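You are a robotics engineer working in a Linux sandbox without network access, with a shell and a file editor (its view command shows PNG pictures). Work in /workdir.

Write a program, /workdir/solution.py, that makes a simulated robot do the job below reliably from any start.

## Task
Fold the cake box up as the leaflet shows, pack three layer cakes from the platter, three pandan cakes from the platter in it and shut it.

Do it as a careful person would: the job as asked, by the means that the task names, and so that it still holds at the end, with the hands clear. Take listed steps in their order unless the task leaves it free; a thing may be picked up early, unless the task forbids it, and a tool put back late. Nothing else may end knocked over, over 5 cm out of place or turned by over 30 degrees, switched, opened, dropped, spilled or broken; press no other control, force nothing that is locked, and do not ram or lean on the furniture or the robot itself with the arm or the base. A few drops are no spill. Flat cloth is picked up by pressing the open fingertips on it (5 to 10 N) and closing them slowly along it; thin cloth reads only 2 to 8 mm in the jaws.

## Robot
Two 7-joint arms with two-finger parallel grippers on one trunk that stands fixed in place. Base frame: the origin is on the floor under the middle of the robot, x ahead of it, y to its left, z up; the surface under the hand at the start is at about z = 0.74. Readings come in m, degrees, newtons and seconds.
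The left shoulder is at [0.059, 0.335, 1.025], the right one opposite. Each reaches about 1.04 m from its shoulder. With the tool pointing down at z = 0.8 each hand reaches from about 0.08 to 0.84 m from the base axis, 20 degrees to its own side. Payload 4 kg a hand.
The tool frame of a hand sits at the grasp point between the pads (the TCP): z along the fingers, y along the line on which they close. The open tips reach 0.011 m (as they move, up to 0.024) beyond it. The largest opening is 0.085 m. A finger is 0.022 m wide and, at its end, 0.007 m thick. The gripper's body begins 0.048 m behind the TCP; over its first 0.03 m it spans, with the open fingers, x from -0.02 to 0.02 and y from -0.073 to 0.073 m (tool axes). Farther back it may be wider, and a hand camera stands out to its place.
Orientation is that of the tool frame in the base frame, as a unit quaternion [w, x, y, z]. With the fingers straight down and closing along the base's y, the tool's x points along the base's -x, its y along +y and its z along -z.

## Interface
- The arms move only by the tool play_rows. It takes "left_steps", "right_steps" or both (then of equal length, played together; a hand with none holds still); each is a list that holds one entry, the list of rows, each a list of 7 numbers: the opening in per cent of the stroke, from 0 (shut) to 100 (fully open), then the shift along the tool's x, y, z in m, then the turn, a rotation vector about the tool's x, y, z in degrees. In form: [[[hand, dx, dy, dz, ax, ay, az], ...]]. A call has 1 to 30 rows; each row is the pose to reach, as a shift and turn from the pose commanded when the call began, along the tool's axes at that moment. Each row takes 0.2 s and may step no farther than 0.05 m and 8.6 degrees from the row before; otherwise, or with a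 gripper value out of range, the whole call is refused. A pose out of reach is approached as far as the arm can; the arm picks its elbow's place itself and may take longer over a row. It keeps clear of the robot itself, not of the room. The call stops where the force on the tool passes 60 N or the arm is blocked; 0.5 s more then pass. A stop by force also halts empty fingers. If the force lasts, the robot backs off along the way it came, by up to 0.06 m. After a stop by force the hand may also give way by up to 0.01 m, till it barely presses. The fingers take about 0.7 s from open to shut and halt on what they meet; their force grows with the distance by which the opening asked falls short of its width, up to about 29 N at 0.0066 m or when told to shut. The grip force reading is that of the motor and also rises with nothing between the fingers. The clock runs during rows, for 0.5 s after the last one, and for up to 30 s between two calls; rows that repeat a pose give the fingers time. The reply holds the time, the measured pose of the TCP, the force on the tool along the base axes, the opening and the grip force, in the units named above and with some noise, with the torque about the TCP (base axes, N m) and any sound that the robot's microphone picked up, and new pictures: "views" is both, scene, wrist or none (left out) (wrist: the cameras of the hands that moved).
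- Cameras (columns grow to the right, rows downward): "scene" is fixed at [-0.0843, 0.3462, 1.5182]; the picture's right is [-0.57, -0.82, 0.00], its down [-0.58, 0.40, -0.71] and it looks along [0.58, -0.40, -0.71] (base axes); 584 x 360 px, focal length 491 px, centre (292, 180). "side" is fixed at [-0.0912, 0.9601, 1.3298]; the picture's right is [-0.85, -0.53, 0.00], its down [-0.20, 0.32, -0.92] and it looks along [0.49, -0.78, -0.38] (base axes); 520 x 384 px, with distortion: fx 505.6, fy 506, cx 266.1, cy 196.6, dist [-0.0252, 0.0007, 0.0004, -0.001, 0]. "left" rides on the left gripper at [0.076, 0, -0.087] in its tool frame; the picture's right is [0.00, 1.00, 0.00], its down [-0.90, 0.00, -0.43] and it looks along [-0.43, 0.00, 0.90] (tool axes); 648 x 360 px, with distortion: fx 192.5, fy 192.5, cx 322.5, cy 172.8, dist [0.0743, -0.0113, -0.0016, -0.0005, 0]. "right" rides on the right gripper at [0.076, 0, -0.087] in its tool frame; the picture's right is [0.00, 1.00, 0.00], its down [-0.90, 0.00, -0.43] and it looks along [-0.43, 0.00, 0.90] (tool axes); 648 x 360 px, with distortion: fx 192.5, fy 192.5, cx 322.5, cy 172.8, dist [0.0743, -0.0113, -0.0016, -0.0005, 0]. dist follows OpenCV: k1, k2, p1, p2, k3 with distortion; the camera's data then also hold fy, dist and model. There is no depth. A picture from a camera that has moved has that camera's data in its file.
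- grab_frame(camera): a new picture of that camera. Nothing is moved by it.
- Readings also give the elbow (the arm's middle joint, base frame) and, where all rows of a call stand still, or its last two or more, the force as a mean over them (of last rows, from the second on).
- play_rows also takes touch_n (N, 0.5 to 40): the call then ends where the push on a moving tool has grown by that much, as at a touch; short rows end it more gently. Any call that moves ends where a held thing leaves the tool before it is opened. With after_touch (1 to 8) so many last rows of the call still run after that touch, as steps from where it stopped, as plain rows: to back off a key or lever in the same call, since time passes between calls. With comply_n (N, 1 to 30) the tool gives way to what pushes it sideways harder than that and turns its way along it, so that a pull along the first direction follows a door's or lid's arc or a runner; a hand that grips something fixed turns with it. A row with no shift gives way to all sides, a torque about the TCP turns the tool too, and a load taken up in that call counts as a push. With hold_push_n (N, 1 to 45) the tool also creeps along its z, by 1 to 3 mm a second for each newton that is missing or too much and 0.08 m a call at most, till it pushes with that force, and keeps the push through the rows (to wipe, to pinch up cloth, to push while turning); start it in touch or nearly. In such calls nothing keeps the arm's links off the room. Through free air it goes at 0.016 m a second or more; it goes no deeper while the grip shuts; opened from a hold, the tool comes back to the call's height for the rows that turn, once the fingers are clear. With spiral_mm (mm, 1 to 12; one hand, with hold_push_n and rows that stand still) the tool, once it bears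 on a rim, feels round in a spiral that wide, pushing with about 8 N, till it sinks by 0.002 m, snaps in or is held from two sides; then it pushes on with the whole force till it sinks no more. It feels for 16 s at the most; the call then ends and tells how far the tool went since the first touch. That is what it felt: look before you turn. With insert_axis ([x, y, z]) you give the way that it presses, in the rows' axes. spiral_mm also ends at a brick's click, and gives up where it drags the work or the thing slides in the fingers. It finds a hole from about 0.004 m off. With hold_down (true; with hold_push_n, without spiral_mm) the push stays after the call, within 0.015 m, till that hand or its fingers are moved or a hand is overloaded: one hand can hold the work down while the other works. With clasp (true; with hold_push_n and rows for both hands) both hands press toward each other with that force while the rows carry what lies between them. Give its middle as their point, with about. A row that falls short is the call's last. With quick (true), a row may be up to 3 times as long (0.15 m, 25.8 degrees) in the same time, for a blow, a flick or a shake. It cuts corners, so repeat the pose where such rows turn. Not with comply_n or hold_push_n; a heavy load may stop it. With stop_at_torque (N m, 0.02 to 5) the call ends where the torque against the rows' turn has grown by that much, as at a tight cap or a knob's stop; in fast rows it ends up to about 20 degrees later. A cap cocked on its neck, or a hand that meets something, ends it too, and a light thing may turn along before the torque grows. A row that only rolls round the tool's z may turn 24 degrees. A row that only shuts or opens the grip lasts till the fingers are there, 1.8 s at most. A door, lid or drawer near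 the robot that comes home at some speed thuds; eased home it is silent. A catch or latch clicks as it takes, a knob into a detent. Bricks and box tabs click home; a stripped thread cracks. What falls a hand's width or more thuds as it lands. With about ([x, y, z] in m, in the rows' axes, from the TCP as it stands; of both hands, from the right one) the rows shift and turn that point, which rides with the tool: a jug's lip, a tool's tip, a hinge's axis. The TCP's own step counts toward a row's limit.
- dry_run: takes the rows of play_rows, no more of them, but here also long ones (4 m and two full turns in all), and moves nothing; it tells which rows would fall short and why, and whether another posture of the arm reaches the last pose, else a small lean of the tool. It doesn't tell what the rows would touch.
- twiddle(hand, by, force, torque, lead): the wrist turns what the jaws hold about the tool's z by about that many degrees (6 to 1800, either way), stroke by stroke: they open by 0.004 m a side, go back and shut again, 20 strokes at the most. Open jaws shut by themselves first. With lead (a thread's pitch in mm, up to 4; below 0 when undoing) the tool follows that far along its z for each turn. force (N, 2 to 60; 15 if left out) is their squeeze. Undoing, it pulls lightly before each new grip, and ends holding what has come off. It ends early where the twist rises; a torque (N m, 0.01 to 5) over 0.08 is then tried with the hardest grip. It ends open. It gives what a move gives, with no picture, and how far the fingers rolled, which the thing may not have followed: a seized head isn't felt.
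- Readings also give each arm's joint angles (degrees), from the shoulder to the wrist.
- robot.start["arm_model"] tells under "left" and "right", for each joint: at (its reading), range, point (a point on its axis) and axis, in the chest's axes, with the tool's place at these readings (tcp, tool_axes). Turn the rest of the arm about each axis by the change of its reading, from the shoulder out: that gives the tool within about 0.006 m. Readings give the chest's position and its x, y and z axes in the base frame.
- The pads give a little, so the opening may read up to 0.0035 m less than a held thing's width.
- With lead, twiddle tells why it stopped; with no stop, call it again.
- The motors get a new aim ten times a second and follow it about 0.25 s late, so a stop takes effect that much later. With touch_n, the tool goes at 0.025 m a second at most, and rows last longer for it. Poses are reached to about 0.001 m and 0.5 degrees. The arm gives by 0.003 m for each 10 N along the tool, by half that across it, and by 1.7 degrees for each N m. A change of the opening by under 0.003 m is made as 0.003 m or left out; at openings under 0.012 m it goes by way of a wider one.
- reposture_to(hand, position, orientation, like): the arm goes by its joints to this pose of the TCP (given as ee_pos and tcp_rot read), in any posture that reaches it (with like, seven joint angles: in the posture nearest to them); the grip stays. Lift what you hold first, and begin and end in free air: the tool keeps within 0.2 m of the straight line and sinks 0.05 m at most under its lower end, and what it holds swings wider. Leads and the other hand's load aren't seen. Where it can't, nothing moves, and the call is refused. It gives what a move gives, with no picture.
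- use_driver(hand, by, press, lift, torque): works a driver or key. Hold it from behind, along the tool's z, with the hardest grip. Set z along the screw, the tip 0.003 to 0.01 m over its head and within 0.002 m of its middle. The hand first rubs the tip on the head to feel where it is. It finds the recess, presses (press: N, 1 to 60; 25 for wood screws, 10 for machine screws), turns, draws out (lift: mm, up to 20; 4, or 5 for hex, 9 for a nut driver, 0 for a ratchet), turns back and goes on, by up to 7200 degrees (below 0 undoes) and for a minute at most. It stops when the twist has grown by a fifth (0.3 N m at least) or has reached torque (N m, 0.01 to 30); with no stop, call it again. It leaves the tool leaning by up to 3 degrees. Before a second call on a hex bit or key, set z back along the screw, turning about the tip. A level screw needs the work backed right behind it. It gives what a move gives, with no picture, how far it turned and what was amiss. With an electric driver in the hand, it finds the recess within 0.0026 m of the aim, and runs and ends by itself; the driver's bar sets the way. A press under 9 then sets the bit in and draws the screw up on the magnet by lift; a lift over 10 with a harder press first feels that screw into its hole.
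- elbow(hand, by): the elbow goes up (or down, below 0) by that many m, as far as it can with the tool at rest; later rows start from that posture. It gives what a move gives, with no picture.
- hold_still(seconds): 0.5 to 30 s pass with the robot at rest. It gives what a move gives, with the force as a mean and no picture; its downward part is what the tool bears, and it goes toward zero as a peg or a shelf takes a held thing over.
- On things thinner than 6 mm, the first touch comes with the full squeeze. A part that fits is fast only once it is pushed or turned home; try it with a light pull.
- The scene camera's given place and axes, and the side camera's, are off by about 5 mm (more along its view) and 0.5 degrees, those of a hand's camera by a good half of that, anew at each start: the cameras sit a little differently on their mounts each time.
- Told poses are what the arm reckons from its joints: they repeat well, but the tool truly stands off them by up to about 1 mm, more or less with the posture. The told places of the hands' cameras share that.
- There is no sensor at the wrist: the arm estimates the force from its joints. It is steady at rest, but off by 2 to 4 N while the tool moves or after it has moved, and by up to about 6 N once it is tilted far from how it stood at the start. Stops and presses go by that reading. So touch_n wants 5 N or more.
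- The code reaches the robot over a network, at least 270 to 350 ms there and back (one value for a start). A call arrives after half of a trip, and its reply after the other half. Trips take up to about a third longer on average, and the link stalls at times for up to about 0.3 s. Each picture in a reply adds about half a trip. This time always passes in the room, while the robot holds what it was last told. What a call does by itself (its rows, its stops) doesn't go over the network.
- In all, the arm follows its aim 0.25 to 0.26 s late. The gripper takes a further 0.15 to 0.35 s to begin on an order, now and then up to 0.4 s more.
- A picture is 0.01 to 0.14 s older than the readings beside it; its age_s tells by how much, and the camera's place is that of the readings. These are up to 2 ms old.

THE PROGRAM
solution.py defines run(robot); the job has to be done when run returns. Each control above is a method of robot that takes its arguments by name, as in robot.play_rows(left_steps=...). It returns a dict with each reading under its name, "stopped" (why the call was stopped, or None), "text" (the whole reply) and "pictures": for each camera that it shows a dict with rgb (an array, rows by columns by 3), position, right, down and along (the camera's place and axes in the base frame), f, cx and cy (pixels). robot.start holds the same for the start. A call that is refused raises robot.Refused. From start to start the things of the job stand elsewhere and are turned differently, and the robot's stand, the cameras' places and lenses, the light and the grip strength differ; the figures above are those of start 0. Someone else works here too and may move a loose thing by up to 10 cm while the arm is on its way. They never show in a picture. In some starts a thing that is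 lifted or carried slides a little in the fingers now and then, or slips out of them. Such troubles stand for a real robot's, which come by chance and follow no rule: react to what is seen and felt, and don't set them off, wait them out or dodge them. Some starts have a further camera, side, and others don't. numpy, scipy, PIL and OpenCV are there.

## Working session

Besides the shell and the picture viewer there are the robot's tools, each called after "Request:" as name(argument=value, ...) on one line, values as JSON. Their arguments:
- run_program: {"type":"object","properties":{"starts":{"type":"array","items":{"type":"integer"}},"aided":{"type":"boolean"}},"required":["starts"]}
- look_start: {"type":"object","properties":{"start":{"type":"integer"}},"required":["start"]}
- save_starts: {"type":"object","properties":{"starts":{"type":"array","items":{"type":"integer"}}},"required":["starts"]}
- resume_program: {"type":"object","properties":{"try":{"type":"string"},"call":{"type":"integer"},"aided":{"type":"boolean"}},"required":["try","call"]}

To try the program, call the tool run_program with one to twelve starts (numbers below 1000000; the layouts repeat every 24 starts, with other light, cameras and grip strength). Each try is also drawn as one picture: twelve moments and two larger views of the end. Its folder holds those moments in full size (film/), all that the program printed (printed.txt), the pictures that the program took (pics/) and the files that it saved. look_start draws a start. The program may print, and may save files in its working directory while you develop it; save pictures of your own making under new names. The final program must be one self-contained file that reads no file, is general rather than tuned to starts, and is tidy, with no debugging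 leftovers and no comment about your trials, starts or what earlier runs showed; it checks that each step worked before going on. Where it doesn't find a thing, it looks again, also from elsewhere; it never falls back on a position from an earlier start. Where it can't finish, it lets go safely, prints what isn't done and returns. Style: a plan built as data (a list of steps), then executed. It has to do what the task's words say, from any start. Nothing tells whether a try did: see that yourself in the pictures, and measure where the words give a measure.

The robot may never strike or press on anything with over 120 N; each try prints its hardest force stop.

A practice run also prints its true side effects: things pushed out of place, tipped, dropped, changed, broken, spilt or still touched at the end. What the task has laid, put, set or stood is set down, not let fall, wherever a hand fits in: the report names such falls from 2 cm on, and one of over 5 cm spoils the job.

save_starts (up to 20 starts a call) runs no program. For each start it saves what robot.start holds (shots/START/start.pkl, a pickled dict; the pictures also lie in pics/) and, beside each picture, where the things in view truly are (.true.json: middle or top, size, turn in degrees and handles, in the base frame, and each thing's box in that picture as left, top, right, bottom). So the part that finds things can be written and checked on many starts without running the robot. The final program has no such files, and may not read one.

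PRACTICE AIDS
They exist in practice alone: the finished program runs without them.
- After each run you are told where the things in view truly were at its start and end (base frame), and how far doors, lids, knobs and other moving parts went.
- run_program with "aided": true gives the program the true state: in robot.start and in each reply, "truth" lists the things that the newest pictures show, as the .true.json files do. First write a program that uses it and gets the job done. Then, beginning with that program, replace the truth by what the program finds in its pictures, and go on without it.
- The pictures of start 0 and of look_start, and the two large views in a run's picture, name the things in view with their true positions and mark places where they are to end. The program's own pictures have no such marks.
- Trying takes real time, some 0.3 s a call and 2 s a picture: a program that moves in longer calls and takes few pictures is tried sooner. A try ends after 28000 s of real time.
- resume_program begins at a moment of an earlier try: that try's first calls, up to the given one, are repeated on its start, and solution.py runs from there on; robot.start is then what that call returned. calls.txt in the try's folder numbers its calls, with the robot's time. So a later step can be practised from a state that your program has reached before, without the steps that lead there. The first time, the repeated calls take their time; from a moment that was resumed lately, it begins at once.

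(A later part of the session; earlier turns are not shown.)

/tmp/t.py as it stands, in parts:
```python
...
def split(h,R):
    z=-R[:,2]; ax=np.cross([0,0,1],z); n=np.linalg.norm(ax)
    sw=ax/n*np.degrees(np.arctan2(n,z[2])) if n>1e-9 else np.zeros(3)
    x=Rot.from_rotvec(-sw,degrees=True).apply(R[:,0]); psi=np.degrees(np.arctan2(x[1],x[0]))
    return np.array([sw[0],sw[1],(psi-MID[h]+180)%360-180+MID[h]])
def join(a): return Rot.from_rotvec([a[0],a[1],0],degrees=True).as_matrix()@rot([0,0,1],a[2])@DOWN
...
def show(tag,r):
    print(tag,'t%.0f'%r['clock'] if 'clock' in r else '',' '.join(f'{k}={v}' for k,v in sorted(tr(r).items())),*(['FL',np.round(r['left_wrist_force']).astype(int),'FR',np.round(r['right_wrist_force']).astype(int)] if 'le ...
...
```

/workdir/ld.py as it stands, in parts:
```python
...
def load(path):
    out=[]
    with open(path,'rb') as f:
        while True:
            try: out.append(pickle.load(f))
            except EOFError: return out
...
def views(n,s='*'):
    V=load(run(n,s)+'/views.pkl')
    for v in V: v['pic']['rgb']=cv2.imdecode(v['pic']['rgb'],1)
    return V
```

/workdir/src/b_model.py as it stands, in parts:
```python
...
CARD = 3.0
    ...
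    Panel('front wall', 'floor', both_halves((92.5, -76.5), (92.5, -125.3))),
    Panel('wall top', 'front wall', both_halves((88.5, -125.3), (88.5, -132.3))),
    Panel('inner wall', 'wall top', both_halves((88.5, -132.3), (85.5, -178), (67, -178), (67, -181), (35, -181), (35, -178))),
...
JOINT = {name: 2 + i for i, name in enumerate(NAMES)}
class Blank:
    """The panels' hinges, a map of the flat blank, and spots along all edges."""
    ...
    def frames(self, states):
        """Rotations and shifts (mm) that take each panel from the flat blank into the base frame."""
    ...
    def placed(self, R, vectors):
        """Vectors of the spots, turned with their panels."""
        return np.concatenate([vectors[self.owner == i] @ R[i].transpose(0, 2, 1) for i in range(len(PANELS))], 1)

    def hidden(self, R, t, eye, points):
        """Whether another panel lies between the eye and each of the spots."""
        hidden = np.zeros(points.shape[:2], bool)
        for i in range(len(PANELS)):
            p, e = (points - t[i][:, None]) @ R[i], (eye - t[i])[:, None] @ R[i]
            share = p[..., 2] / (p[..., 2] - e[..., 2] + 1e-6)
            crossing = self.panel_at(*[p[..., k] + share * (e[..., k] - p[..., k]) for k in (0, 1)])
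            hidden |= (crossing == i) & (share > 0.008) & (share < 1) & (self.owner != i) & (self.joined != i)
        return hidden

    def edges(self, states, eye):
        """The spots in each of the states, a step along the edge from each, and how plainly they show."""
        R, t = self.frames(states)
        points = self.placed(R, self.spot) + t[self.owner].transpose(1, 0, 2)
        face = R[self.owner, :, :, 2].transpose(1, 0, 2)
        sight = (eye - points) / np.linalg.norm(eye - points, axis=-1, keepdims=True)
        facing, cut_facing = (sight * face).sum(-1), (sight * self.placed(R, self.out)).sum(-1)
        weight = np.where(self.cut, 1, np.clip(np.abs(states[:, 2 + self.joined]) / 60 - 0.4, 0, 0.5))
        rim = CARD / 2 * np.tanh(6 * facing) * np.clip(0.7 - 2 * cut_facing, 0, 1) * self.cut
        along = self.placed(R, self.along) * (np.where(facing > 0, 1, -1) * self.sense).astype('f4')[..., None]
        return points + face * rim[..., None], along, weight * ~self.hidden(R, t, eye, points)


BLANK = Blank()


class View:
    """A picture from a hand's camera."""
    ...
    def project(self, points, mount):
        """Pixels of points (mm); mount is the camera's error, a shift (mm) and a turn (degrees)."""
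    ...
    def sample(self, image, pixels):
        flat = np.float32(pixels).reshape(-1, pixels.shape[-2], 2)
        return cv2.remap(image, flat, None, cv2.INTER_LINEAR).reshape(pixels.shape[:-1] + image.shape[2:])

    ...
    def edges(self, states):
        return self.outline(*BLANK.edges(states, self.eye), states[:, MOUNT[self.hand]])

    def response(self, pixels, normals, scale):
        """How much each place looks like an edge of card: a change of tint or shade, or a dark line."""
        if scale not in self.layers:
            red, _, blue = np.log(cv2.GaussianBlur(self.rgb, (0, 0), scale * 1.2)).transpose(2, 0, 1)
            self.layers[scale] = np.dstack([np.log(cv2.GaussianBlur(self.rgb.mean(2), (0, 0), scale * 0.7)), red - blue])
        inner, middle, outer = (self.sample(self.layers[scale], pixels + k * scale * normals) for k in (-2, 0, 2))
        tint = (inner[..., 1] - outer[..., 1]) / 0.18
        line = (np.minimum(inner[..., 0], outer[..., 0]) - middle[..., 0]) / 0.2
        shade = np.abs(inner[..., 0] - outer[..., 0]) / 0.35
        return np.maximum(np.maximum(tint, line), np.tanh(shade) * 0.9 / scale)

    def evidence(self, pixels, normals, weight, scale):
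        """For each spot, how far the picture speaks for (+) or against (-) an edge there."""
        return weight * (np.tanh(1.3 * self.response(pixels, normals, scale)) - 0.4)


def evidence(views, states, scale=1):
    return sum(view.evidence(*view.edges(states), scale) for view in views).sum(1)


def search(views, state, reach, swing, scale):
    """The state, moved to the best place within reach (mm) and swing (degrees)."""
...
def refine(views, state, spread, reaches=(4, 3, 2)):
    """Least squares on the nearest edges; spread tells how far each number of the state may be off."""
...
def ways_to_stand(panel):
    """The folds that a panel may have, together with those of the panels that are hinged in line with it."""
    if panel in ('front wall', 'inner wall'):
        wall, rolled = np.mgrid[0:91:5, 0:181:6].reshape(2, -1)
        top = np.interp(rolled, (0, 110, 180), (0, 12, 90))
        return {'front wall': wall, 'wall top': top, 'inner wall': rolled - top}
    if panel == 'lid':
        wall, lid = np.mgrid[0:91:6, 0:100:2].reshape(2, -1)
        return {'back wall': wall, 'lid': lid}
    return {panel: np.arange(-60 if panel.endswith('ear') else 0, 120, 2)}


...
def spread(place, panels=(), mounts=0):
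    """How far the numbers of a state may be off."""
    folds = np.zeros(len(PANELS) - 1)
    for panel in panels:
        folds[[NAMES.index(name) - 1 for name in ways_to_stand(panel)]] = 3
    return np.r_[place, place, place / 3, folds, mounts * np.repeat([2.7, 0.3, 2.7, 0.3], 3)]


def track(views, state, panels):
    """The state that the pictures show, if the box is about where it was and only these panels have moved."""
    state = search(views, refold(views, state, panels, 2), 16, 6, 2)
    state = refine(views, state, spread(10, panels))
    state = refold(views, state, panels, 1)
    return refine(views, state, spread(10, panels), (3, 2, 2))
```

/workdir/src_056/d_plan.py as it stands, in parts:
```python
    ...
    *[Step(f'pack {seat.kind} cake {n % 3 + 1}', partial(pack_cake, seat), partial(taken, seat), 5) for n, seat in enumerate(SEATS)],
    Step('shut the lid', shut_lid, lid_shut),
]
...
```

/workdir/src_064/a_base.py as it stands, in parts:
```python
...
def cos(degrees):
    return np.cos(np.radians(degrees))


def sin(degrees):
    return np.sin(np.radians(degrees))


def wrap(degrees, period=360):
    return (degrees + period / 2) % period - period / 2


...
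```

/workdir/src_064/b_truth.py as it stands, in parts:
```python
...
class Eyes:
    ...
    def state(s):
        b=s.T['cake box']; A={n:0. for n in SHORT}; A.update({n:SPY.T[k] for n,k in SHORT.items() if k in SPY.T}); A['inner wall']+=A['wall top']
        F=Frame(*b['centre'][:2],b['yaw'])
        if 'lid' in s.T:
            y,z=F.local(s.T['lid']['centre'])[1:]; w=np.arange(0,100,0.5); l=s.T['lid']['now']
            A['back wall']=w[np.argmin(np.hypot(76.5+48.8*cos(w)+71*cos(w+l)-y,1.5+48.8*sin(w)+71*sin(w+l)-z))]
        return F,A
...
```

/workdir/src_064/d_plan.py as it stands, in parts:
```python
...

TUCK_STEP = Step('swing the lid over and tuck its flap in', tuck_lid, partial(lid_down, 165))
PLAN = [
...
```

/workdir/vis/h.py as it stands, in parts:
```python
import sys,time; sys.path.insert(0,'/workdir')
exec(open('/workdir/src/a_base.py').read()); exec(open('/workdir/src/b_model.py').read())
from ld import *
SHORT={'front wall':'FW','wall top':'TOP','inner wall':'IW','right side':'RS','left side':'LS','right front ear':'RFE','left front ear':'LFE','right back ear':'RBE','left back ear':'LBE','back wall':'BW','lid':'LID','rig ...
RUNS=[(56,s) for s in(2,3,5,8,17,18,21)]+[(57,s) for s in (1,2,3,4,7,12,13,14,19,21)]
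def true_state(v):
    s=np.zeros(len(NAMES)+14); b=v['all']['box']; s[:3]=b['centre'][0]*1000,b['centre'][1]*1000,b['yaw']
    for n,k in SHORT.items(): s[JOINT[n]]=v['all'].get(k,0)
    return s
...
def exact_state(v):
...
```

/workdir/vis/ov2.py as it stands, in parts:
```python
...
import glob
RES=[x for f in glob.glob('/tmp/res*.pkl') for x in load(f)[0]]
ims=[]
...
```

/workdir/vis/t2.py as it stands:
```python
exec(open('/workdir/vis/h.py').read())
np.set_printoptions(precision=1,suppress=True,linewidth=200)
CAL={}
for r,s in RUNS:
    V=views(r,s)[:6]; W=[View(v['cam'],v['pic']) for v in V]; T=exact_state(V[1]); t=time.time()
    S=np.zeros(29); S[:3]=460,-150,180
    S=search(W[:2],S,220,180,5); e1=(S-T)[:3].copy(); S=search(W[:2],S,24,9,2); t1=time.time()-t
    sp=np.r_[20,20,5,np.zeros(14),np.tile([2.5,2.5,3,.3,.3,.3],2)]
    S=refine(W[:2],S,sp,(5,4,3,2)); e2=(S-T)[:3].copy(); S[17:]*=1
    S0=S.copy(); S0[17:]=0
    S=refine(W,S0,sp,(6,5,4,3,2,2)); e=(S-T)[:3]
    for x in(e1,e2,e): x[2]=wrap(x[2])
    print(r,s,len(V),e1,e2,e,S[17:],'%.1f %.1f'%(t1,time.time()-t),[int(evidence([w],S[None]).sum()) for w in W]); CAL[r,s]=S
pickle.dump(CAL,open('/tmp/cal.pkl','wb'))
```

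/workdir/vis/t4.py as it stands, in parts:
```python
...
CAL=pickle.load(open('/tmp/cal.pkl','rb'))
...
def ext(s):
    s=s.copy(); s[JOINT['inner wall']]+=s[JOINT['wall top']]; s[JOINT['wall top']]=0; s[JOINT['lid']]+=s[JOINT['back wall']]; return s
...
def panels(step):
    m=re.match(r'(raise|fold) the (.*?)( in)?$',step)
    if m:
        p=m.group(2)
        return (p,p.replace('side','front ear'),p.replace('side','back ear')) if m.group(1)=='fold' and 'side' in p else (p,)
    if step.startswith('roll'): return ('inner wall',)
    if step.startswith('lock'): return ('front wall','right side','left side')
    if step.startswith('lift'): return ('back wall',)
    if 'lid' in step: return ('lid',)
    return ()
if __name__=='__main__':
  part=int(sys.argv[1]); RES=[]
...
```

View /tmp/m.png

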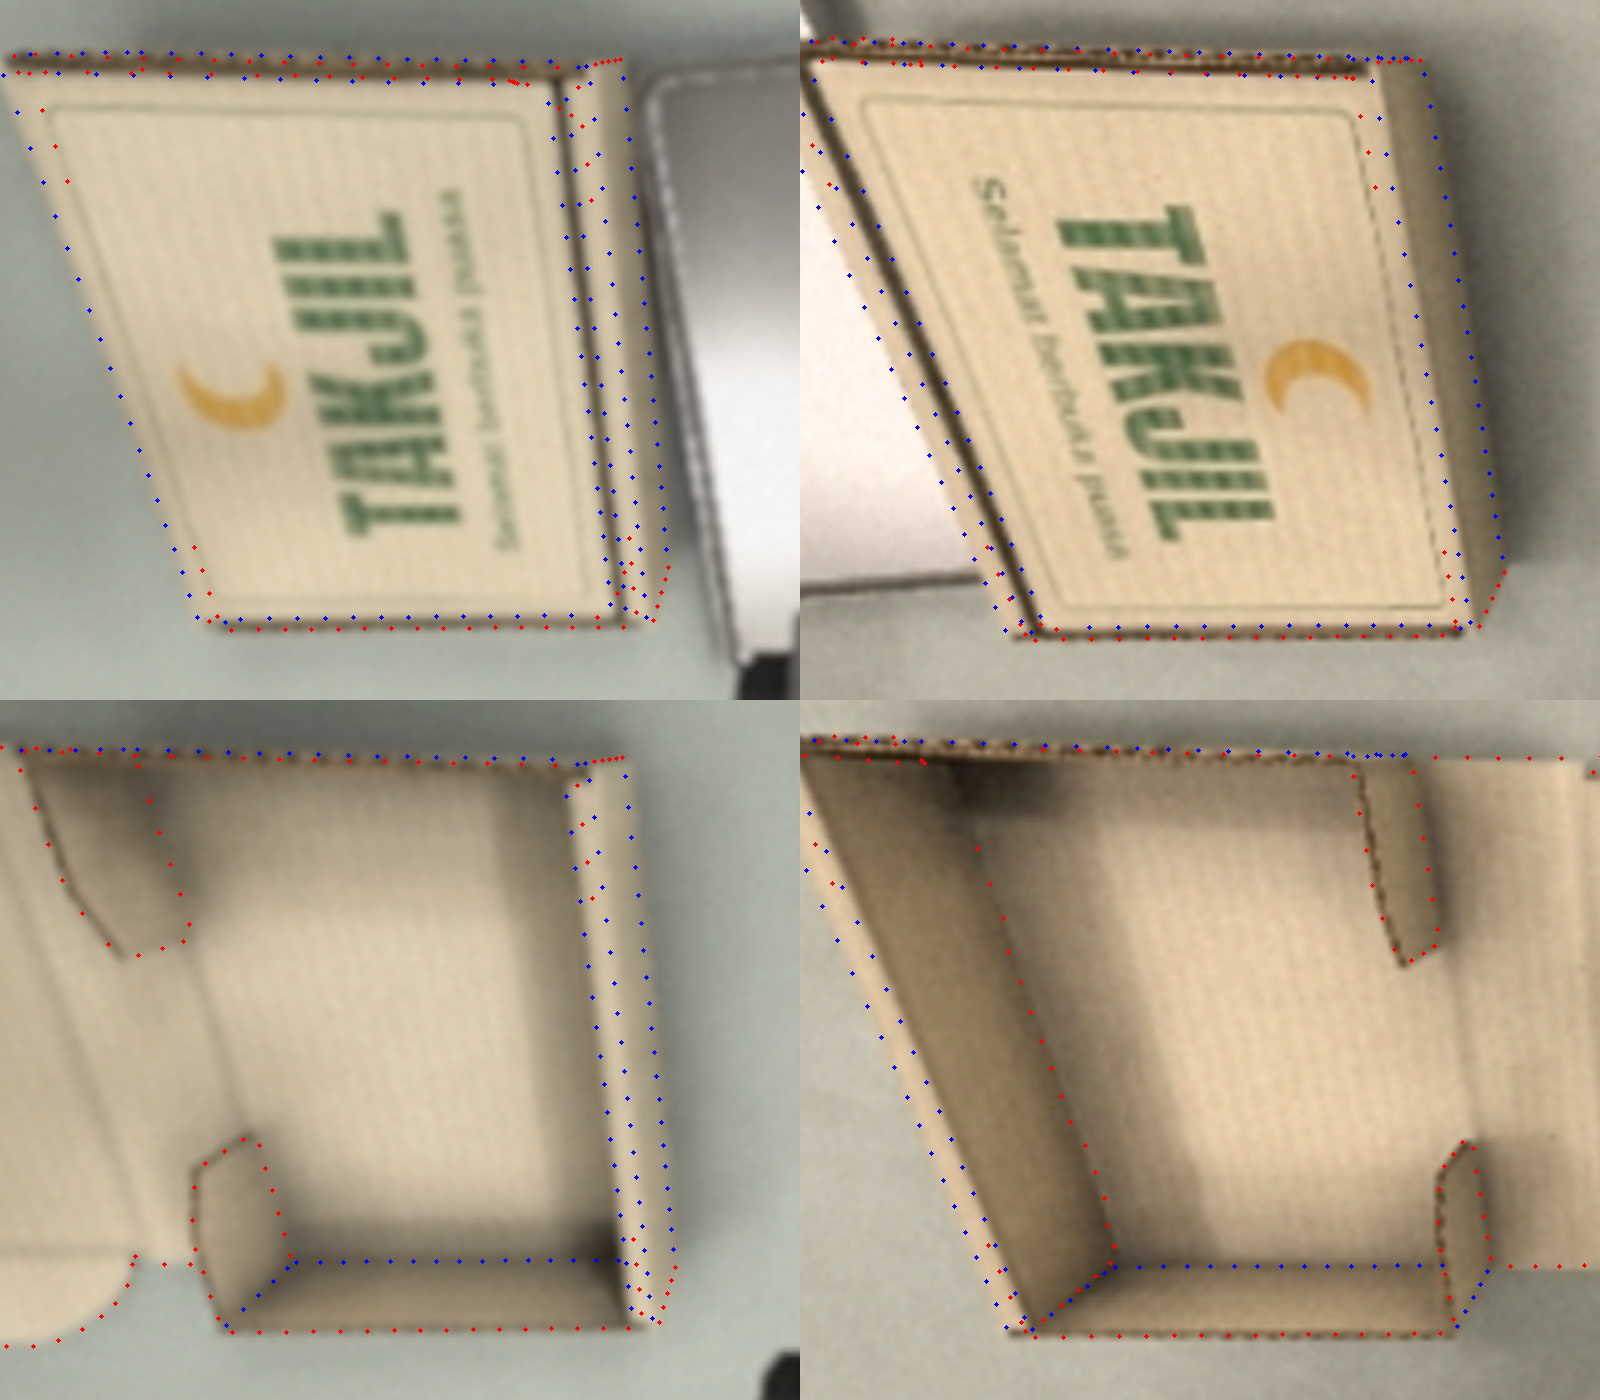

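```bash
cd /workdir; python3 - <<'E'
s=open('src/b_model.py').read()
i=s.index("    def edges(self, states, eye):"); j=s.index("BLANK = Blank()")
s=s[:i]+'''    def edges(self, states, eye):
        """The spots in each of the states, a step along the edge from each, and how plainly they show."""
        R, t = self.frames(states)
        points = self.placed(R, self.spot) + t[self.owner].transpose(1, 0, 2)
        face, next_face = (R[panels, :, :, 2].transpose(1, 0, 2) for panels in (self.owner, self.joined))
        sight = (eye - points) / np.linalg.norm(eye - points, axis=-1, keepdims=True)
        facing, cut_facing = (sight * face).sum(-1), (sight * self.placed(R, self.out)).sum(-1)
        inside = np.tanh(6 * np.minimum(facing, (sight * next_face).sum(-1)))
        rim = CARD / 2 * inside * np.where(self.cut, np.clip(0.7 - 2 * cut_facing, 0, 1) / 2, 0.8).astype('f4')
        points += (face + next_face) * rim[..., None]
        along = self.placed(R, self.along) * (np.where(facing > 0, 1, -1) * self.sense).astype('f4')[..., None]
        weight = np.where(self.cut, 1, np.clip(np.abs(states[:, 2 + self.joined]) / 40 - 1, 0, 0.7))
        return points, along, weight * ~self.hidden(R, t, eye, points)


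'''+s[j:]
s=s.replace("share > 0.008","share > 0.002")
s=s.replace("""            self.layers[scale] = np.dstack([np.log(cv2.GaussianBlur(self.rgb.mean(2), (0, 0), scale * 0.7)), red - blue])""",
"""            light, around = (np.log(cv2.GaussianBlur(self.rgb.mean(2), (0, 0), scale * blur)) for blur in (0.7, 3))
            self.layers[scale] = np.dstack([light - around, red - blue])""")
s=s.replace("middle[..., 0]) / 0.2","middle[..., 0]) / 0.16").replace("outer[..., 0]) / 0.35","outer[..., 0]) / 0.17")
s=s.replace("""    if panel in ('front wall', 'inner wall'):
        wall, rolled = np.mgrid[0:91:5, 0:181:6].reshape(2, -1)
        top = np.interp(rolled, (0, 110, 180), (0, 12, 90))
        return {'front wall': wall, 'wall top': top, 'inner wall': rolled - top}
""","""    if panel == 'inner wall':
        rolled = np.arange(0, 181, 2)
        top = np.interp(rolled, (0, 110, 180), (0, 12, 90))
        return {'wall top': top, 'inner wall': rolled - top}
    if panel == 'rolled wall':
        wall, rolled = np.mgrid[0:91:5, 84:181:6].reshape(2, -1)
        top = np.interp(rolled, (0, 110, 180), (0, 12, 90))
        return {'front wall': wall, 'wall top': top, 'inner wall': rolled - top}
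""")
open('src/b_model.py','w').write(s)
E
sed -i "s/return ('front wall','right side','left side')/return ('rolled wall','right side','left side')/" vis/t4.py
cat > vis/st.py <<'E'
exec(open('/workdir/vis/t4.py').read().split("if __name__")[0])
import glob,collections
RES=[x for f in glob.glob('/tmp/res*.pkl') for x in load(f)[0]]; G=collections.defaultdict(list)
for r,s,i,S0,S,T,step,ev,wt,P,N,S2 in RES:
    if (r,s)==(56,2) and i>=118 or ev<0: continue
    G[re.sub(r'shut the lid','swing the lid over and tuck its flap in',step)[:24] if 'pack' not in step else 'pack'].append((ext(S),ext(T),P,ev/wt,N,ext(S2)))
for k,L in G.items():
    E=np.array([a[0]-a[1] for a in L]); A=np.array([a[0] for a in L]); names=[n for p in L[0][2] for n in ways_to_stand(p) if n!='wall top']
    N=L[-1][4]; pre=[n for p in N for n in ways_to_stand(p) if n!='wall top']; B=np.array([a[5] for a in L if a[4]==N])
    print('%-25s'%k,E[:,:3].mean(0),np.abs(E[:,:3]).max(0),'q%.2f'%min(a[3] for a in L),' '.join('%s %.0f..%.0f(%+.1f)'%(SHORT[n],A[:,JOINT[n]].min(),A[:,JOINT[n]].max(),E[:,JOINT[n]].mean()) for n in names),'| pre',' '.join('%s %.0f..%.0f'%(SHORT[n],B[:,JOINT[n]].min(),B[:,JOINT[n]].max()) for n in pre))
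E
cat > vis/all.sh <<'E'
cd /workdir; export OMP_NUM_THREADS=1 OPENBLAS_NUM_THREADS=1; python3 vis/t2.py >/tmp/o2; (python3 vis/t4.py 0 > /tmp/o0 &  python3 vis/t4.py 1 > /tmp/o1; wait); cat /tmp/o0 /tmp/o1 | grep -v time | cut -c1-150 | head -${1:-30}; python3 vis/st.py
E
bash vis/all.sh
```

```text
56 2 118 shut the lid [-1. -8. -1.] [ 0.1 -2.9  0.4] 109/378 T56 BW=47(70) LID=102(118) pre BW=47(70)  pre LID=100(118)
56 2 122 shut the lid [ -3. -10.  -1.] [ 0.8 -7.2  0.7] 104/370 T61 BW=52(70) LID=103(118) pre BW=48(70)  pre LID=102(118)
56 2 126 shut the lid [-4. -8. -1.] [ 1.5 -1.  -0.1] 116/377 T60 BW=46(70) LID=102(118)
56 21 8 lay the blank ready [62.   5.  -5.9] [44.5 -5.2  0.3] -50/400 T116 
57 2 90 fold the flap [-0.   0.  -0.4] [-0.3  0.6 -0. ] 150/489 T143 FL=60(66)
57 21 16 raise the right side [ 1.5  1.1 -0.1] [ 0.2 -0.3  0. ] 108/385 T105 RS=34(27)
56 18 98 pack layer cake 1 [0. 0. 0.] [-1.2  2.5 -0.3] 150/461 T142 
56 18 106 pack layer cake 3 [0. 0. 0.] [-1.2  2.6 -0.3] 154/461 T142 
56 18 114 pack pandan cake 2 [0. 0. 0.] [-1.   2.5 -0.3] 155/465 T144 
57 1 56 lock the front wall [2. 1. 1.] [-0.2 -0.5  0.6] 136/439 T124 IW=163(179)
57 1 118 swing the lid over and [ 0. -8.  0.] [-0.3 -2.5  0.6] 148/345 T137 
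57 7 60 lock the front wall [0. 1. 0.] [ 1.8  0.  -0.1] 132/439 T112 IW=164(179)
57 7 90 fold the flap [31. -5. -8.] [ 2.9 -0.1  0.2] 122/447 T108 
57 7 125 pack pandan cake 3 [ 0. -0.  0.] [ 1.8 -0.   0.2] 128/435 T124  pre BW=12(36)  pre LID=51(36)
57 19 28 fold the right back ea [-1.   1.  -0.9] [-1.7  2.6 -0.2] 150/444 T126 
                          [-0.1 -0.1 -0.1] [1.4 1.9 0.3] q0.28  | pre 
lay the blank ready       [ 0.1  0.  -0.1] [1.6 2.1 0.4] q0.27  | pre RS -1..2
raise the right side      [-0.   0.  -0.1] [1.7 1.5 0.4] q0.27 RS 22..34(+1.2) | pre RS 20..30 RFE -1..4 RBE -1..4
fold the right side       [-0.1 -0.2 -0. ] [2.  1.7 0.3] q0.30 RS 81..83(-1.4) RFE -38..-34(+0.4) RBE -36..-34(+1.4) | pre LS -2..1
raise the left side       [-0.1 -0.1 -0. ] [1.6 2.1 0.4] q0.29 LS 19..29(+1.5) | pre LS 19..27 LFE -2..2 LBE -0..4
fold the left side        [ 0.  -0.1 -0. ] [1.7 2.  0.4] q0.31 LS 81..84(-1.5) LFE -36..-34(+0.7) LBE -36..-34(+1.0) | pre RBE -36..-34
fold the right back ear   [ 0.  -0.  -0.1] [1.8 2.6 0.5] q0.31 RBE 89..93(-0.3) | pre LBE -36..-34
fold the left back ear i  [-0.1  0.1 -0. ] [1.7 1.7 0.3] q0.30 LBE 89..92(-1.1) | pre RFE -37..-33
fold the right front ear  [ 0.2  0.1 -0.1] [1.4 2.1 0.4] q0.29 RFE 90..94(+0.5) | pre LFE -35..-33
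fold the left front ear   [-0.  -0.2 -0. ] [1.7 1.8 0.4] q0.28 LFE 91..101(+2.0) | pre IW -1..2
raise the inner wall      [-0.  -0.1 -0.1] [1.8 1.7 0.4] q0.29 IW 22..28(+1.9) | pre IW 22..28
roll the wall top         [-0.1 -0.5 -0. ] [1.6 1.8 0.3] q0.29 IW 91..93(-1.5) | pre FW -1..4
raise the front wall      [ 0.2 -0.3 -0. ] [1.5 1.4 0.5] q0.30 FW 25..30(+1.8) | pre FW 23..31 IW 90..95 RS 82..85 LS 82..85
lock the front wall       [-0.  -0.1 -0.2] [1.9 1.6 0.7] q0.29 FW 90..92(+1.4) IW 163..181(-1.8) RS 88..91(-1.0) LS 88..90(-0.4) | pre 
move the tray             [ 0.1 -0.1 -0. ] [2.1 1.8 0.5] q0.28  | pre LW -3..2
raise the right wing      [-0.  -0.3 -0.1] [2.  1.7 0.6] q0.29 RW -1..27(-2.5) | pre RW -1..27
fold the right wing       [ 0.1 -0.2 -0.1] [2.  1.5 0.6] q0.29 RW 66..93(-0.4) | pre 
raise the left wing       [ 0.2 -0.3 -0.3] [1.8 1.6 0.6] q0.28 LW -0..28(+0.9) | pre LW 0..29
fold the left wing        [ 0.2 -0.2 -0.3] [1.8 1.4 0.6] q0.29 LW 89..94(-1.2) | pre FL -0..1
raise the flap            [ 0.  -0.3 -0.1] [1.9 1.9 0.7] q0.30 FL 30..34(+1.8) | pre FL 31..34
fold the flap             [ 0.1 -0.2 -0. ] [2.9 1.8 0.3] q0.27 FL 31..66(-3.2) | pre BW -0..1
lift the lid              [ 0.1  0.2 -0.2] [1.6 2.5 0.4] q0.29 BW 33..37(+0.5) | pre 
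pack                      [ 0.   0.1 -0.2] [2.  2.6 0.5] q0.29  | pre BW 12..34 LID 34..51
swing the lid over and t  [ 0.2 -0.6  0.3] [2.2 2.5 0.7] q0.39 BW 86..91(+0.6) LID 174..183(-0.2) | pre 
```

```bash
cd /workdir; cat >> src/b_model.py <<'E'


def locate(views, state, panels=(), reach=112, swing=30):
    """The same, if the box may lie elsewhere."""
    found = np.array([track(views, start, panels) for start in (state, search(views, state, reach, swing, 4))])
    return found[evidence(views, found).argmax()]


def quality(views, state):
    return evidence(views, state[None])[0] / (sum(view.edges(state[None])[2].sum() for view in views) + 20)
E
cat > vis/t5.py <<'E'
exec(open('/workdir/vis/t4.py').read().split("if __name__")[0])
import glob
RES=[x for f in glob.glob('/tmp/res*.pkl') for x in load(f)[0]]; part=int(sys.argv[1]); rng=np.random.default_rng(part); O=[]
for r,s in RUNS[part::2]:
    V=views(r,s); R=[x for x in RES if x[:2]==(r,s)]; i=0
    while i<len(V):
        if V[i]['who']!='glance': i+=1; continue
        j=i+2 if V[i+1]['who']=='glance' and V[i+1]['cam']!=V[i]['cam'] else i+1
        x=[x for x in R if x[2]<i][-1]; S=x[4]; W=[View(v['cam'],v['pic']) for v in V[i:j]]
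        if x[7]>0:
            F=locate(W,S); d=np.hypot(*(F-S)[:2]); g=np.diff(evidence(W,np.array([S,F])))[0]
            a=rng.uniform(0,360); m=rng.uniform(12,100); S2=S.copy(); S2[:3]+=m*cos(a),m*sin(a),rng.uniform(-15,15); F2=locate(W,S2)
            O.append((r,s,i,V[i]['step'],d,(F-S)[2],g,quality(W,S),quality(W,F),m,np.hypot(*(F2-S2)[:2]),np.hypot(*(F2-S)[:2]),np.diff(evidence(W,np.array([S2,F2])))[0],quality(W,S2)))
        i=j
pickle.dump(O,open(f'/tmp/gl{part}.pkl','wb'))
E
export OMP_NUM_THREADS=1 OPENBLAS_NUM_THREADS=1; time (python3 vis/t5.py 0 &  python3 vis/t5.py 1; wait); cat > vis/t5b.py <<'E'
import pickle,collections,numpy as np
O=pickle.load(open('/tmp/gl0.pkl','rb'))+pickle.load(open('/tmp/gl1.pkl','rb')); G=collections.defaultdict(list)
for o in O: G[o[3][:20]].append(o[4:])
for k,L in G.items():
    L=np.array(L); print('%-21s n%d d %.1f yaw %.1f gain %.0f q %.2f %.2f | lost %d missed %d gain %.0f q2 %.2f'%(k,len(L),L[:,0].max(),abs(L[:,1]).max(),L[:,2].max(),L[:,3].min(),L[:,4].min(),(L[:,7]>5).sum(),(L[:,6]<6).sum(),L[:,8].min(),L[:,9].max()))
for o in O:
    if o[4]>4: print(o[:4],np.round(o[4:9],2))
E
python3 vis/t5b.py
```

```text
lay the blank ready   n29 d 0.9 yaw 0.3 gain 9 q 0.23 0.25 | lost 0 missed 0 gain 91 q2 -0.10
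raise the right side  n17 d 2.0 yaw 0.6 gain 9 q 0.27 0.28 | lost 0 missed 0 gain 82 q2 -0.13
fold the right side   n17 d 1.7 yaw 0.7 gain 6 q 0.17 0.20 | lost 0 missed 0 gain 66 q2 -0.06
raise the left side   n17 d 3.5 yaw 0.2 gain 11 q 0.24 0.24 | lost 0 missed 0 gain 84 q2 -0.05
fold the left side    n17 d 4.1 yaw 0.3 gain 13 q 0.17 0.18 | lost 0 missed 0 gain 74 q2 -0.08
fold the right back   n17 d 4.4 yaw 0.9 gain 9 q 0.19 0.20 | lost 0 missed 0 gain 50 q2 0.01
fold the left back e  n17 d 3.2 yaw 0.8 gain 9 q 0.19 0.19 | lost 0 missed 0 gain 74 q2 -0.14
fold the right front  n17 d 2.4 yaw 0.7 gain 6 q 0.19 0.21 | lost 1 missed 0 gain 63 q2 -0.09
fold the left front   n17 d 2.4 yaw 0.6 gain 8 q 0.21 0.20 | lost 1 missed 0 gain 64 q2 -0.06
raise the inner wall  n17 d 2.1 yaw 0.7 gain 10 q 0.18 0.17 | lost 1 missed 0 gain 60 q2 -0.13
roll the wall top     n17 d 3.5 yaw 0.4 gain 22 q 0.15 0.19 | lost 0 missed 0 gain 100 q2 -0.11
raise the front wall  n17 d 5.8 yaw 0.4 gain 43 q 0.11 0.22 | lost 1 missed 0 gain 68 q2 -0.04
lock the front wall   n17 d 1.9 yaw 0.3 gain 13 q 0.22 0.22 | lost 0 missed 0 gain 111 q2 -0.12
move the tray         n35 d 3.4 yaw 0.6 gain 30 q 0.09 0.18 | lost 0 missed 0 gain 42 q2 -0.03
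raise the right wing  n19 d 2.8 yaw 0.6 gain 20 q 0.11 0.16 | lost 3 missed 0 gain 35 q2 -0.15
fold the right wing   n19 d 2.9 yaw 0.5 gain 21 q 0.11 0.12 | lost 2 missed 0 gain 39 q2 -0.16
raise the left wing   n17 d 3.0 yaw 0.3 gain 19 q 0.16 0.21 | lost 0 missed 0 gain 66 q2 -0.06
fold the left wing    n16 d 2.8 yaw 0.6 gain 15 q 0.16 0.19 | lost 0 missed 0 gain 63 q2 -0.08
raise the flap        n16 d 3.1 yaw 0.3 gain 16 q 0.12 0.14 | lost 1 missed 0 gain 47 q2 -0.10
fold the flap         n16 d 5.4 yaw 0.4 gain 24 q 0.10 0.13 | lost 1 missed 0 gain 52 q2 -0.08
lift the lid          n16 d 3.1 yaw 0.5 gain 21 q 0.21 0.24 | lost 0 missed 0 gain 91 q2 -0.02
pack layer cake 1     n16 d 5.4 yaw 2.1 gain 14 q 0.06 0.11 | lost 2 missed 0 gain 20 q2 -0.13
pack layer cake 2     n16 d 3.1 yaw 0.5 gain 22 q 0.12 0.20 | lost 1 missed 0 gain 35 q2 -0.09
pack layer cake 3     n16 d 2.4 yaw 0.4 gain 18 q 0.14 0.21 | lost 0 missed 0 gain 31 q2 0.02
pack pandan cake 1    n16 d 4.9 yaw 0.5 gain 27 q 0.10 0.23 | lost 0 missed 0 gain 52 q2 -0.13
pack pandan cake 2    n16 d 4.2 yaw 0.8 gain 19 q 0.14 0.24 | lost 0 missed 0 gain 43 q2 -0.06
pack pandan cake 3    n15 d 4.6 yaw 0.7 gain 17 q 0.12 0.15 | lost 3 missed 0 gain 11 q2 -0.03
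shut the lid          n9 d 6.8 yaw 1.1 gain 31 q 0.14 0.23 | lost 1 missed 0 gain 100 q2 -0.04
swing the lid over a  n10 d 1.9 yaw 0.3 gain 9 q 0.25 0.24 | lost 0 missed 0 gain 115 q2 -0.00
(56, 2, 124, 'shut the lid') [ 6.76 -1.12 25.44  0.14  0.23]
(57, 4, 30, 'fold the right back ear in') [4.35 0.86 3.36 0.2  0.22]
(57, 4, 54, 'raise the front wall') [ 5.78 -0.2  26.39  0.11  0.22]
(57, 4, 110, 'pack pandan cake 1') [ 4.59  0.15 22.78  0.13  0.29]
(57, 4, 114, 'pack pandan cake 2') [ 4.2   0.52 18.86  0.17  0.3 ]
(57, 12, 26, 'fold the left side') [ 4.08 -0.1  -2.06  0.19  0.18]
(56, 8, 50, 'raise the front wall') [ 5.02 -0.04 23.02  0.15  0.23]
(56, 8, 84, 'fold the flap') [ 5.36 -0.09 19.08  0.1   0.24]
(56, 8, 105, 'pack pandan cake 1') [ 4.93 -0.28 26.96  0.1   0.27]
(56, 8, 109, 'pack pandan cake 2') [ 4.14  0.15 16.97  0.17  0.28]
(56, 8, 114, 'pack pandan cake 3') [ 4.6  -0.17 17.12  0.13  0.23]
(56, 8, 117, 'shut the lid') [4.91 0.16 6.66 0.24 0.25]
(57, 1, 93, 'pack layer cake 1') [ 5.45 -2.07  6.65  0.06  0.11]
real	2m19.123s
user	4m17.272s
sys	0m0.794s
```

```bash
cd /workdir; cat > vis/t6.py <<'E'
exec(open('/workdir/vis/t4.py').read().split("if __name__")[0])
# reference mounts: from many views with the true box place
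import glob
out={}
for r,s in RUNS:
    V=views(r,s); W=[View(v['cam'],v['pic']) for v in V[:8]]; T=exact_state(V[1]); S0=CAL[r,s].copy(); S0[17:]=0; row=[]
    for use in ([0,1,2,3,4,5],[0,1,2,3,4,5,6,7],[2,3,4,5,6,7]):
        S=refine([W[k] for k in use],S0,spread(20,(),1),(6,5,4,3,2,2)); e=(S-T)[:3]; e[2]=wrap(e[2]); row.append(e)
        if len(use)==8: M=S[17:]
    print(r,s,*row,M); out[r,s]=row
print(np.sqrt((np.array(list(out.values()))**2).mean(0)).round(2).tolist())
E
python3 vis/t6.py
```

```text
56 2 [-0.4  0.  -0.3] [ 0.1  0.  -0.5] [ 0.4  0.4 -0.6] [-2.3 -3.6  1.2 -0.  -0.1  0.4 -0.8  0.9  4.  -0.2 -0.   0.4]
56 3 [-0.4  0.5 -0.1] [-0.4  0.6 -0.2] [-0.3  0.4 -0.2] [-3.2 -0.1 -1.4 -0.3  0.5 -0.1  1.7 -0.8 -2.9  0.2  0.  -0. ]
56 5 [ 1.3  0.  -0.1] [ 1.2  0.1 -0.1] [ 1.1 -0.1 -0.1] [ 2.4 -0.3 -1.6  0.3 -0.  -0.   2.2  0.8  4.6 -0.   0.1  0.1]
56 8 [-0.2 -1.3 -0.4] [ 0.1 -1.5 -0.5] [ 0.2 -1.4 -0.6] [-3.3 -1.   8.  -0.2  0.   0.1  2.7 -2.7 -1.7  0.2  0.   0.4]
56 17 [ 0.3 -0.3 -0.3] [ 0.4 -0.4 -0.4] [ 1.2 -0.8 -0.5] [-3.7 -0.2  0.9 -0.1  0.1 -0.3 -0.9  1.2  4.5 -0.1 -0.3  0.2]
56 18 [-1.3  1.4 -0.2] [-1.3  1.4 -0.3] [-1.1  1.3 -0.3] [ 2.2  1.  -5.6  0.1  0.   0.1 -2.7 -2.3 -5.5 -0.1 -0.2  0.5]
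56 21 [-0.3 -1.1  0. ] [ 0.1 -1.3 -0.1] [ 0.2 -0.9 -0.3] [-2.6 -2.1  2.2 -0.4  0.3 -0.  -1.5 -2.5 -0.2 -0.3  0.2  0. ]
57 1 [0.2 0.3 0.2] [ 0.3 -0.1  0.2] [-0.4 -0.7  0.4] [-1.2  0.1  1.1 -0.3  0.2 -0.3  0.1 -0.2  3.5 -0.   0.3 -0.1]
57 2 [-0.3  0.1 -0.3] [ 0.1 -0.  -0.5] [ 0.6  0.1 -0.6] [-2.1 -3.5  1.3  0.  -0.1  0.4 -0.5  0.9  4.1 -0.2 -0.1  0.4]
57 3 [-0.5  0.6 -0.2] [-0.5  0.6 -0.1] [-0.3  0.4 -0.1] [-2.9 -0.  -1.  -0.2  0.5 -0.1  1.6 -1.2 -3.1  0.1  0.   0. ]
57 4 [-0.2 -1.8 -0.1] [-0.  -1.9 -0.1] [ 0.2 -2.  -0.1] [-1.7  1.7  0.5 -0.1  0.1  0.2 -1.9  0.2  1.8 -0.1 -0.2  0.1]
57 7 [1.1 0.4 0.1] [1.2 0.1 0.1] [ 0.9 -0.2  0.2] [-0.   2.5 -0.   0.  -0.3 -0.1 -0.1 -0.1  3.1  0.1  0.  -0.3]
57 12 [0.7 0.9 0.1] [0.5 0.6 0.1] [0.1 0.6 0.1] [ 0.5  0.8 -4.8  0.1  0.1 -0.3 -0.3 -0.9 -6.   0.2  0.4 -0. ]
57 13 [-0.5 -0.  -0.3] [-0.4 -0.  -0.2] [-0.5  0.1 -0.3] [ 2.3  0.5  2.  -0.3  0.3  0.1  2.2  3.   1.  -0.1 -0.   0.1]
57 14 [-0.6  0.5 -0. ] [-0.5  0.3 -0.1] [-0.4  0.1 -0.1] [-0.8 -0.7  5.7 -0.2 -0.   0.   0.7 -0.3  4.5 -0.1  0.3  0.2]
57 19 [-1.4  1.2 -0.4] [-1.2  1.1 -0.6] [-0.6  1.3 -0.6] [-0.9 -1.  -3.7 -0.1 -0.3  0.5 -2.3 -3.4  5.6 -0.  -0.1  0.6]
57 21 [-0.3 -1.  -0. ] [-0.1 -1.4 -0.2] [-0.  -1.  -0.2] [-2.2 -1.6  3.6 -0.4  0.1  0.  -1.8 -1.7 -0.1 -0.2  0.2  0.1]
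[[0.71, 0.85, 0.22], [0.66, 0.92, 0.29], [0.63, 0.89, 0.35]]
```

```bash
cd /workdir; cat > vis/c0.py <<'E'
exec(open('/workdir/vis/t4.py').read().split("if __name__")[0])
rows=[]
for r,s in RUNS:
    V=views(r,s); S=CAL[r,s]; row=[]
    I=[i for i,v in enumerate(V) if v['who']=='cakes']
    for i in [0,I[0]-2,I[0],I[2],I[3],I[-1]-2,I[-1]-1]:
        v=V[i]; w=View(v['cam'],v['pic']); C=[t['centre'] for t in V[i]['truth'] if t['name'].endswith(' cake')]
        c=np.array(C).mean(0)[:2]*1000
        if v['who']=='cakes': c=v['aim']['left'][0][:2]*1000
        if i>=I[-1]-2 and v['who']!='cakes': c=true_state(v)[:2]
        gy,gx=np.meshgrid(c[1]+np.arange(-110,110),c[0]+np.arange(-75,75))
        im=w.sample(v['pic']['rgb'],w.project(np.float32(np.dstack([gx,gy,765.5+0*gx])),S[MOUNT[w.hand]])); row.append(im[...,::-1])
    rows.append(np.hstack(row))
cv2.imwrite('/tmp/m.png',np.vstack(rows[:9])); cv2.imwrite('/tmp/m2.png',np.vstack(rows[9:]))
E
python3 vis/c0.py
```

```text
Traceback (most recent call last):
  File "/workdir/vis/c0.py", line 6, in <module>
    for i in [0,I[0]-2,I[0],I[2],I[3],I[-1]-2,I[-1]-1]:
                ~^^^
IndexError: list index out of range
```

View /tmp/m.png

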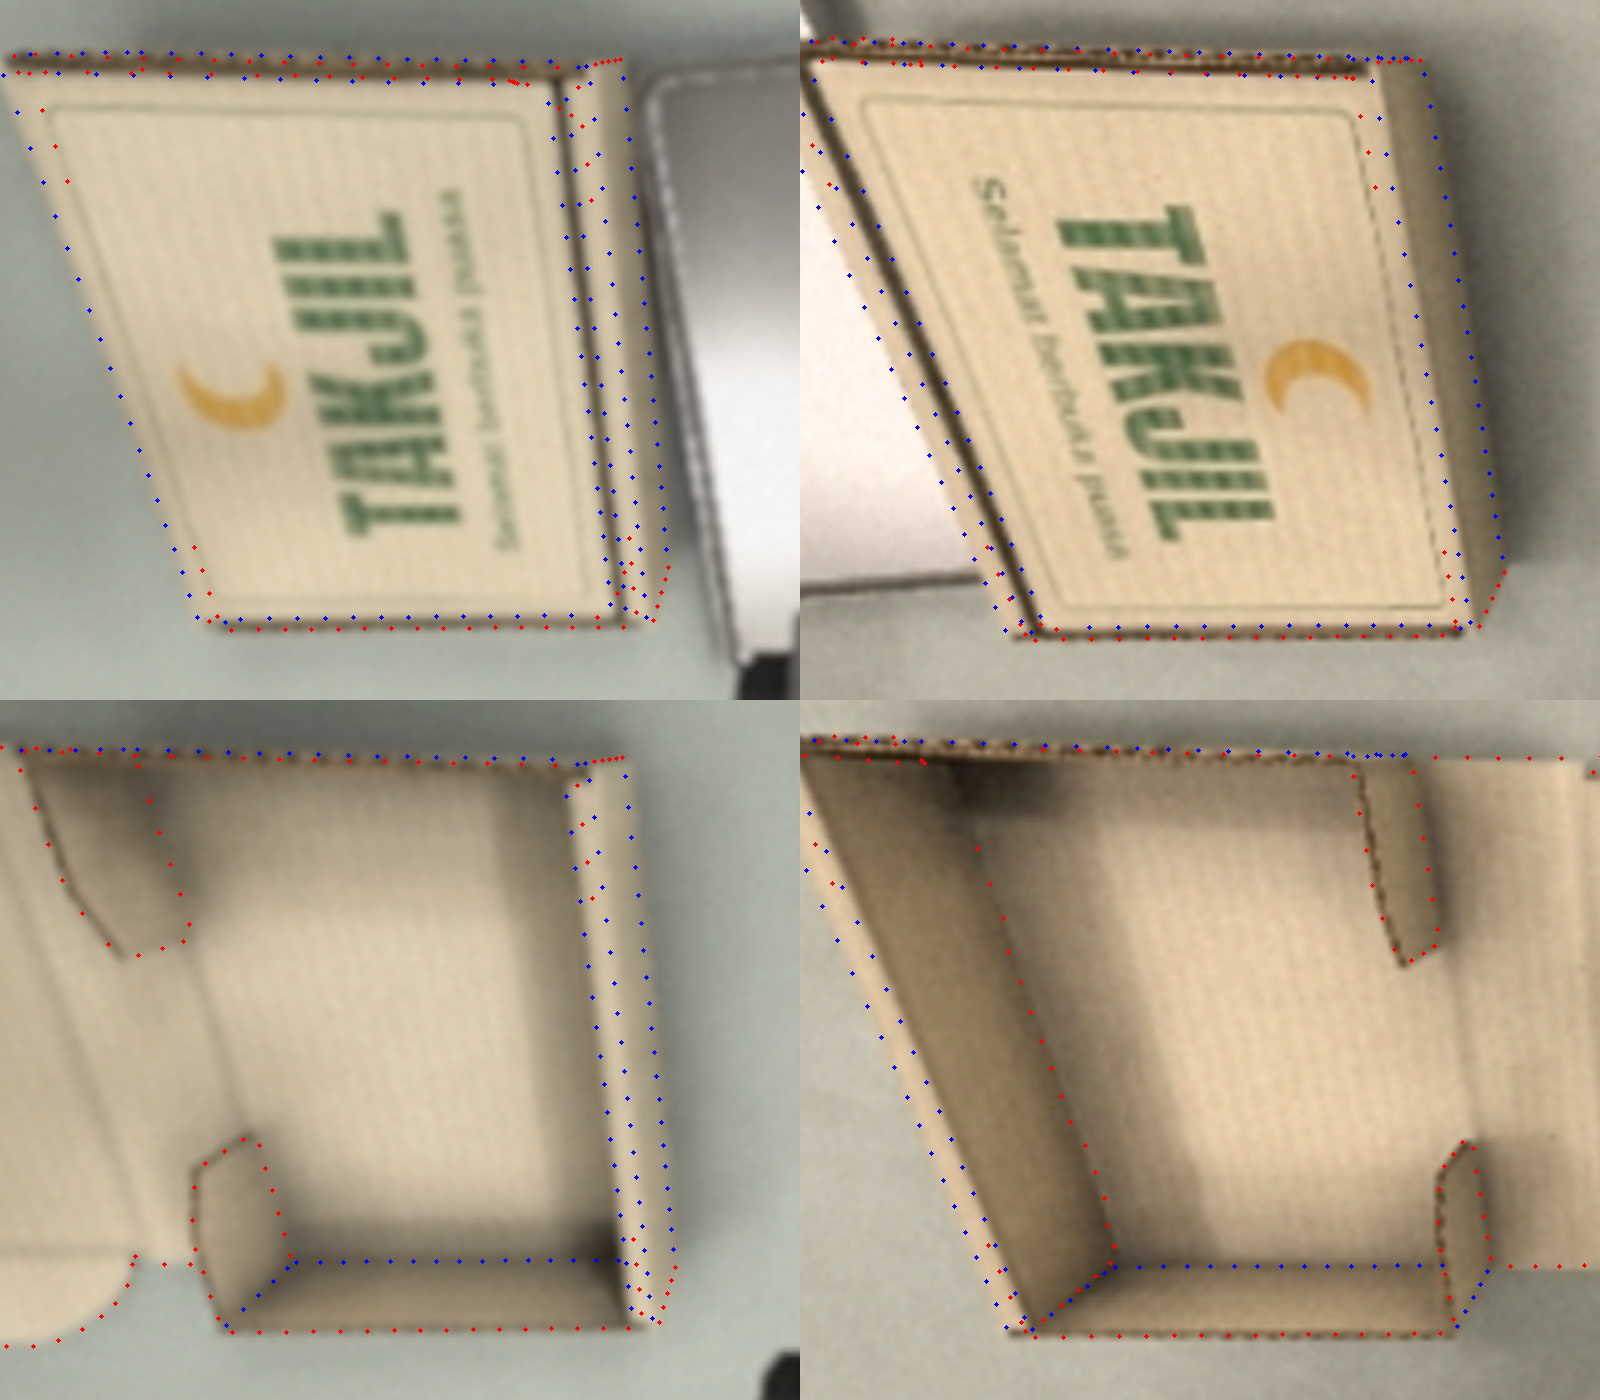

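```bash
cd /workdir; sed -i "s/^    for i in \[0,I/    if len(I)<4: print('skip',r,s); continue\n    for i in [0,I/" vis/c0.py; python3 vis/c0.py
```

```text
skip 56 21
```

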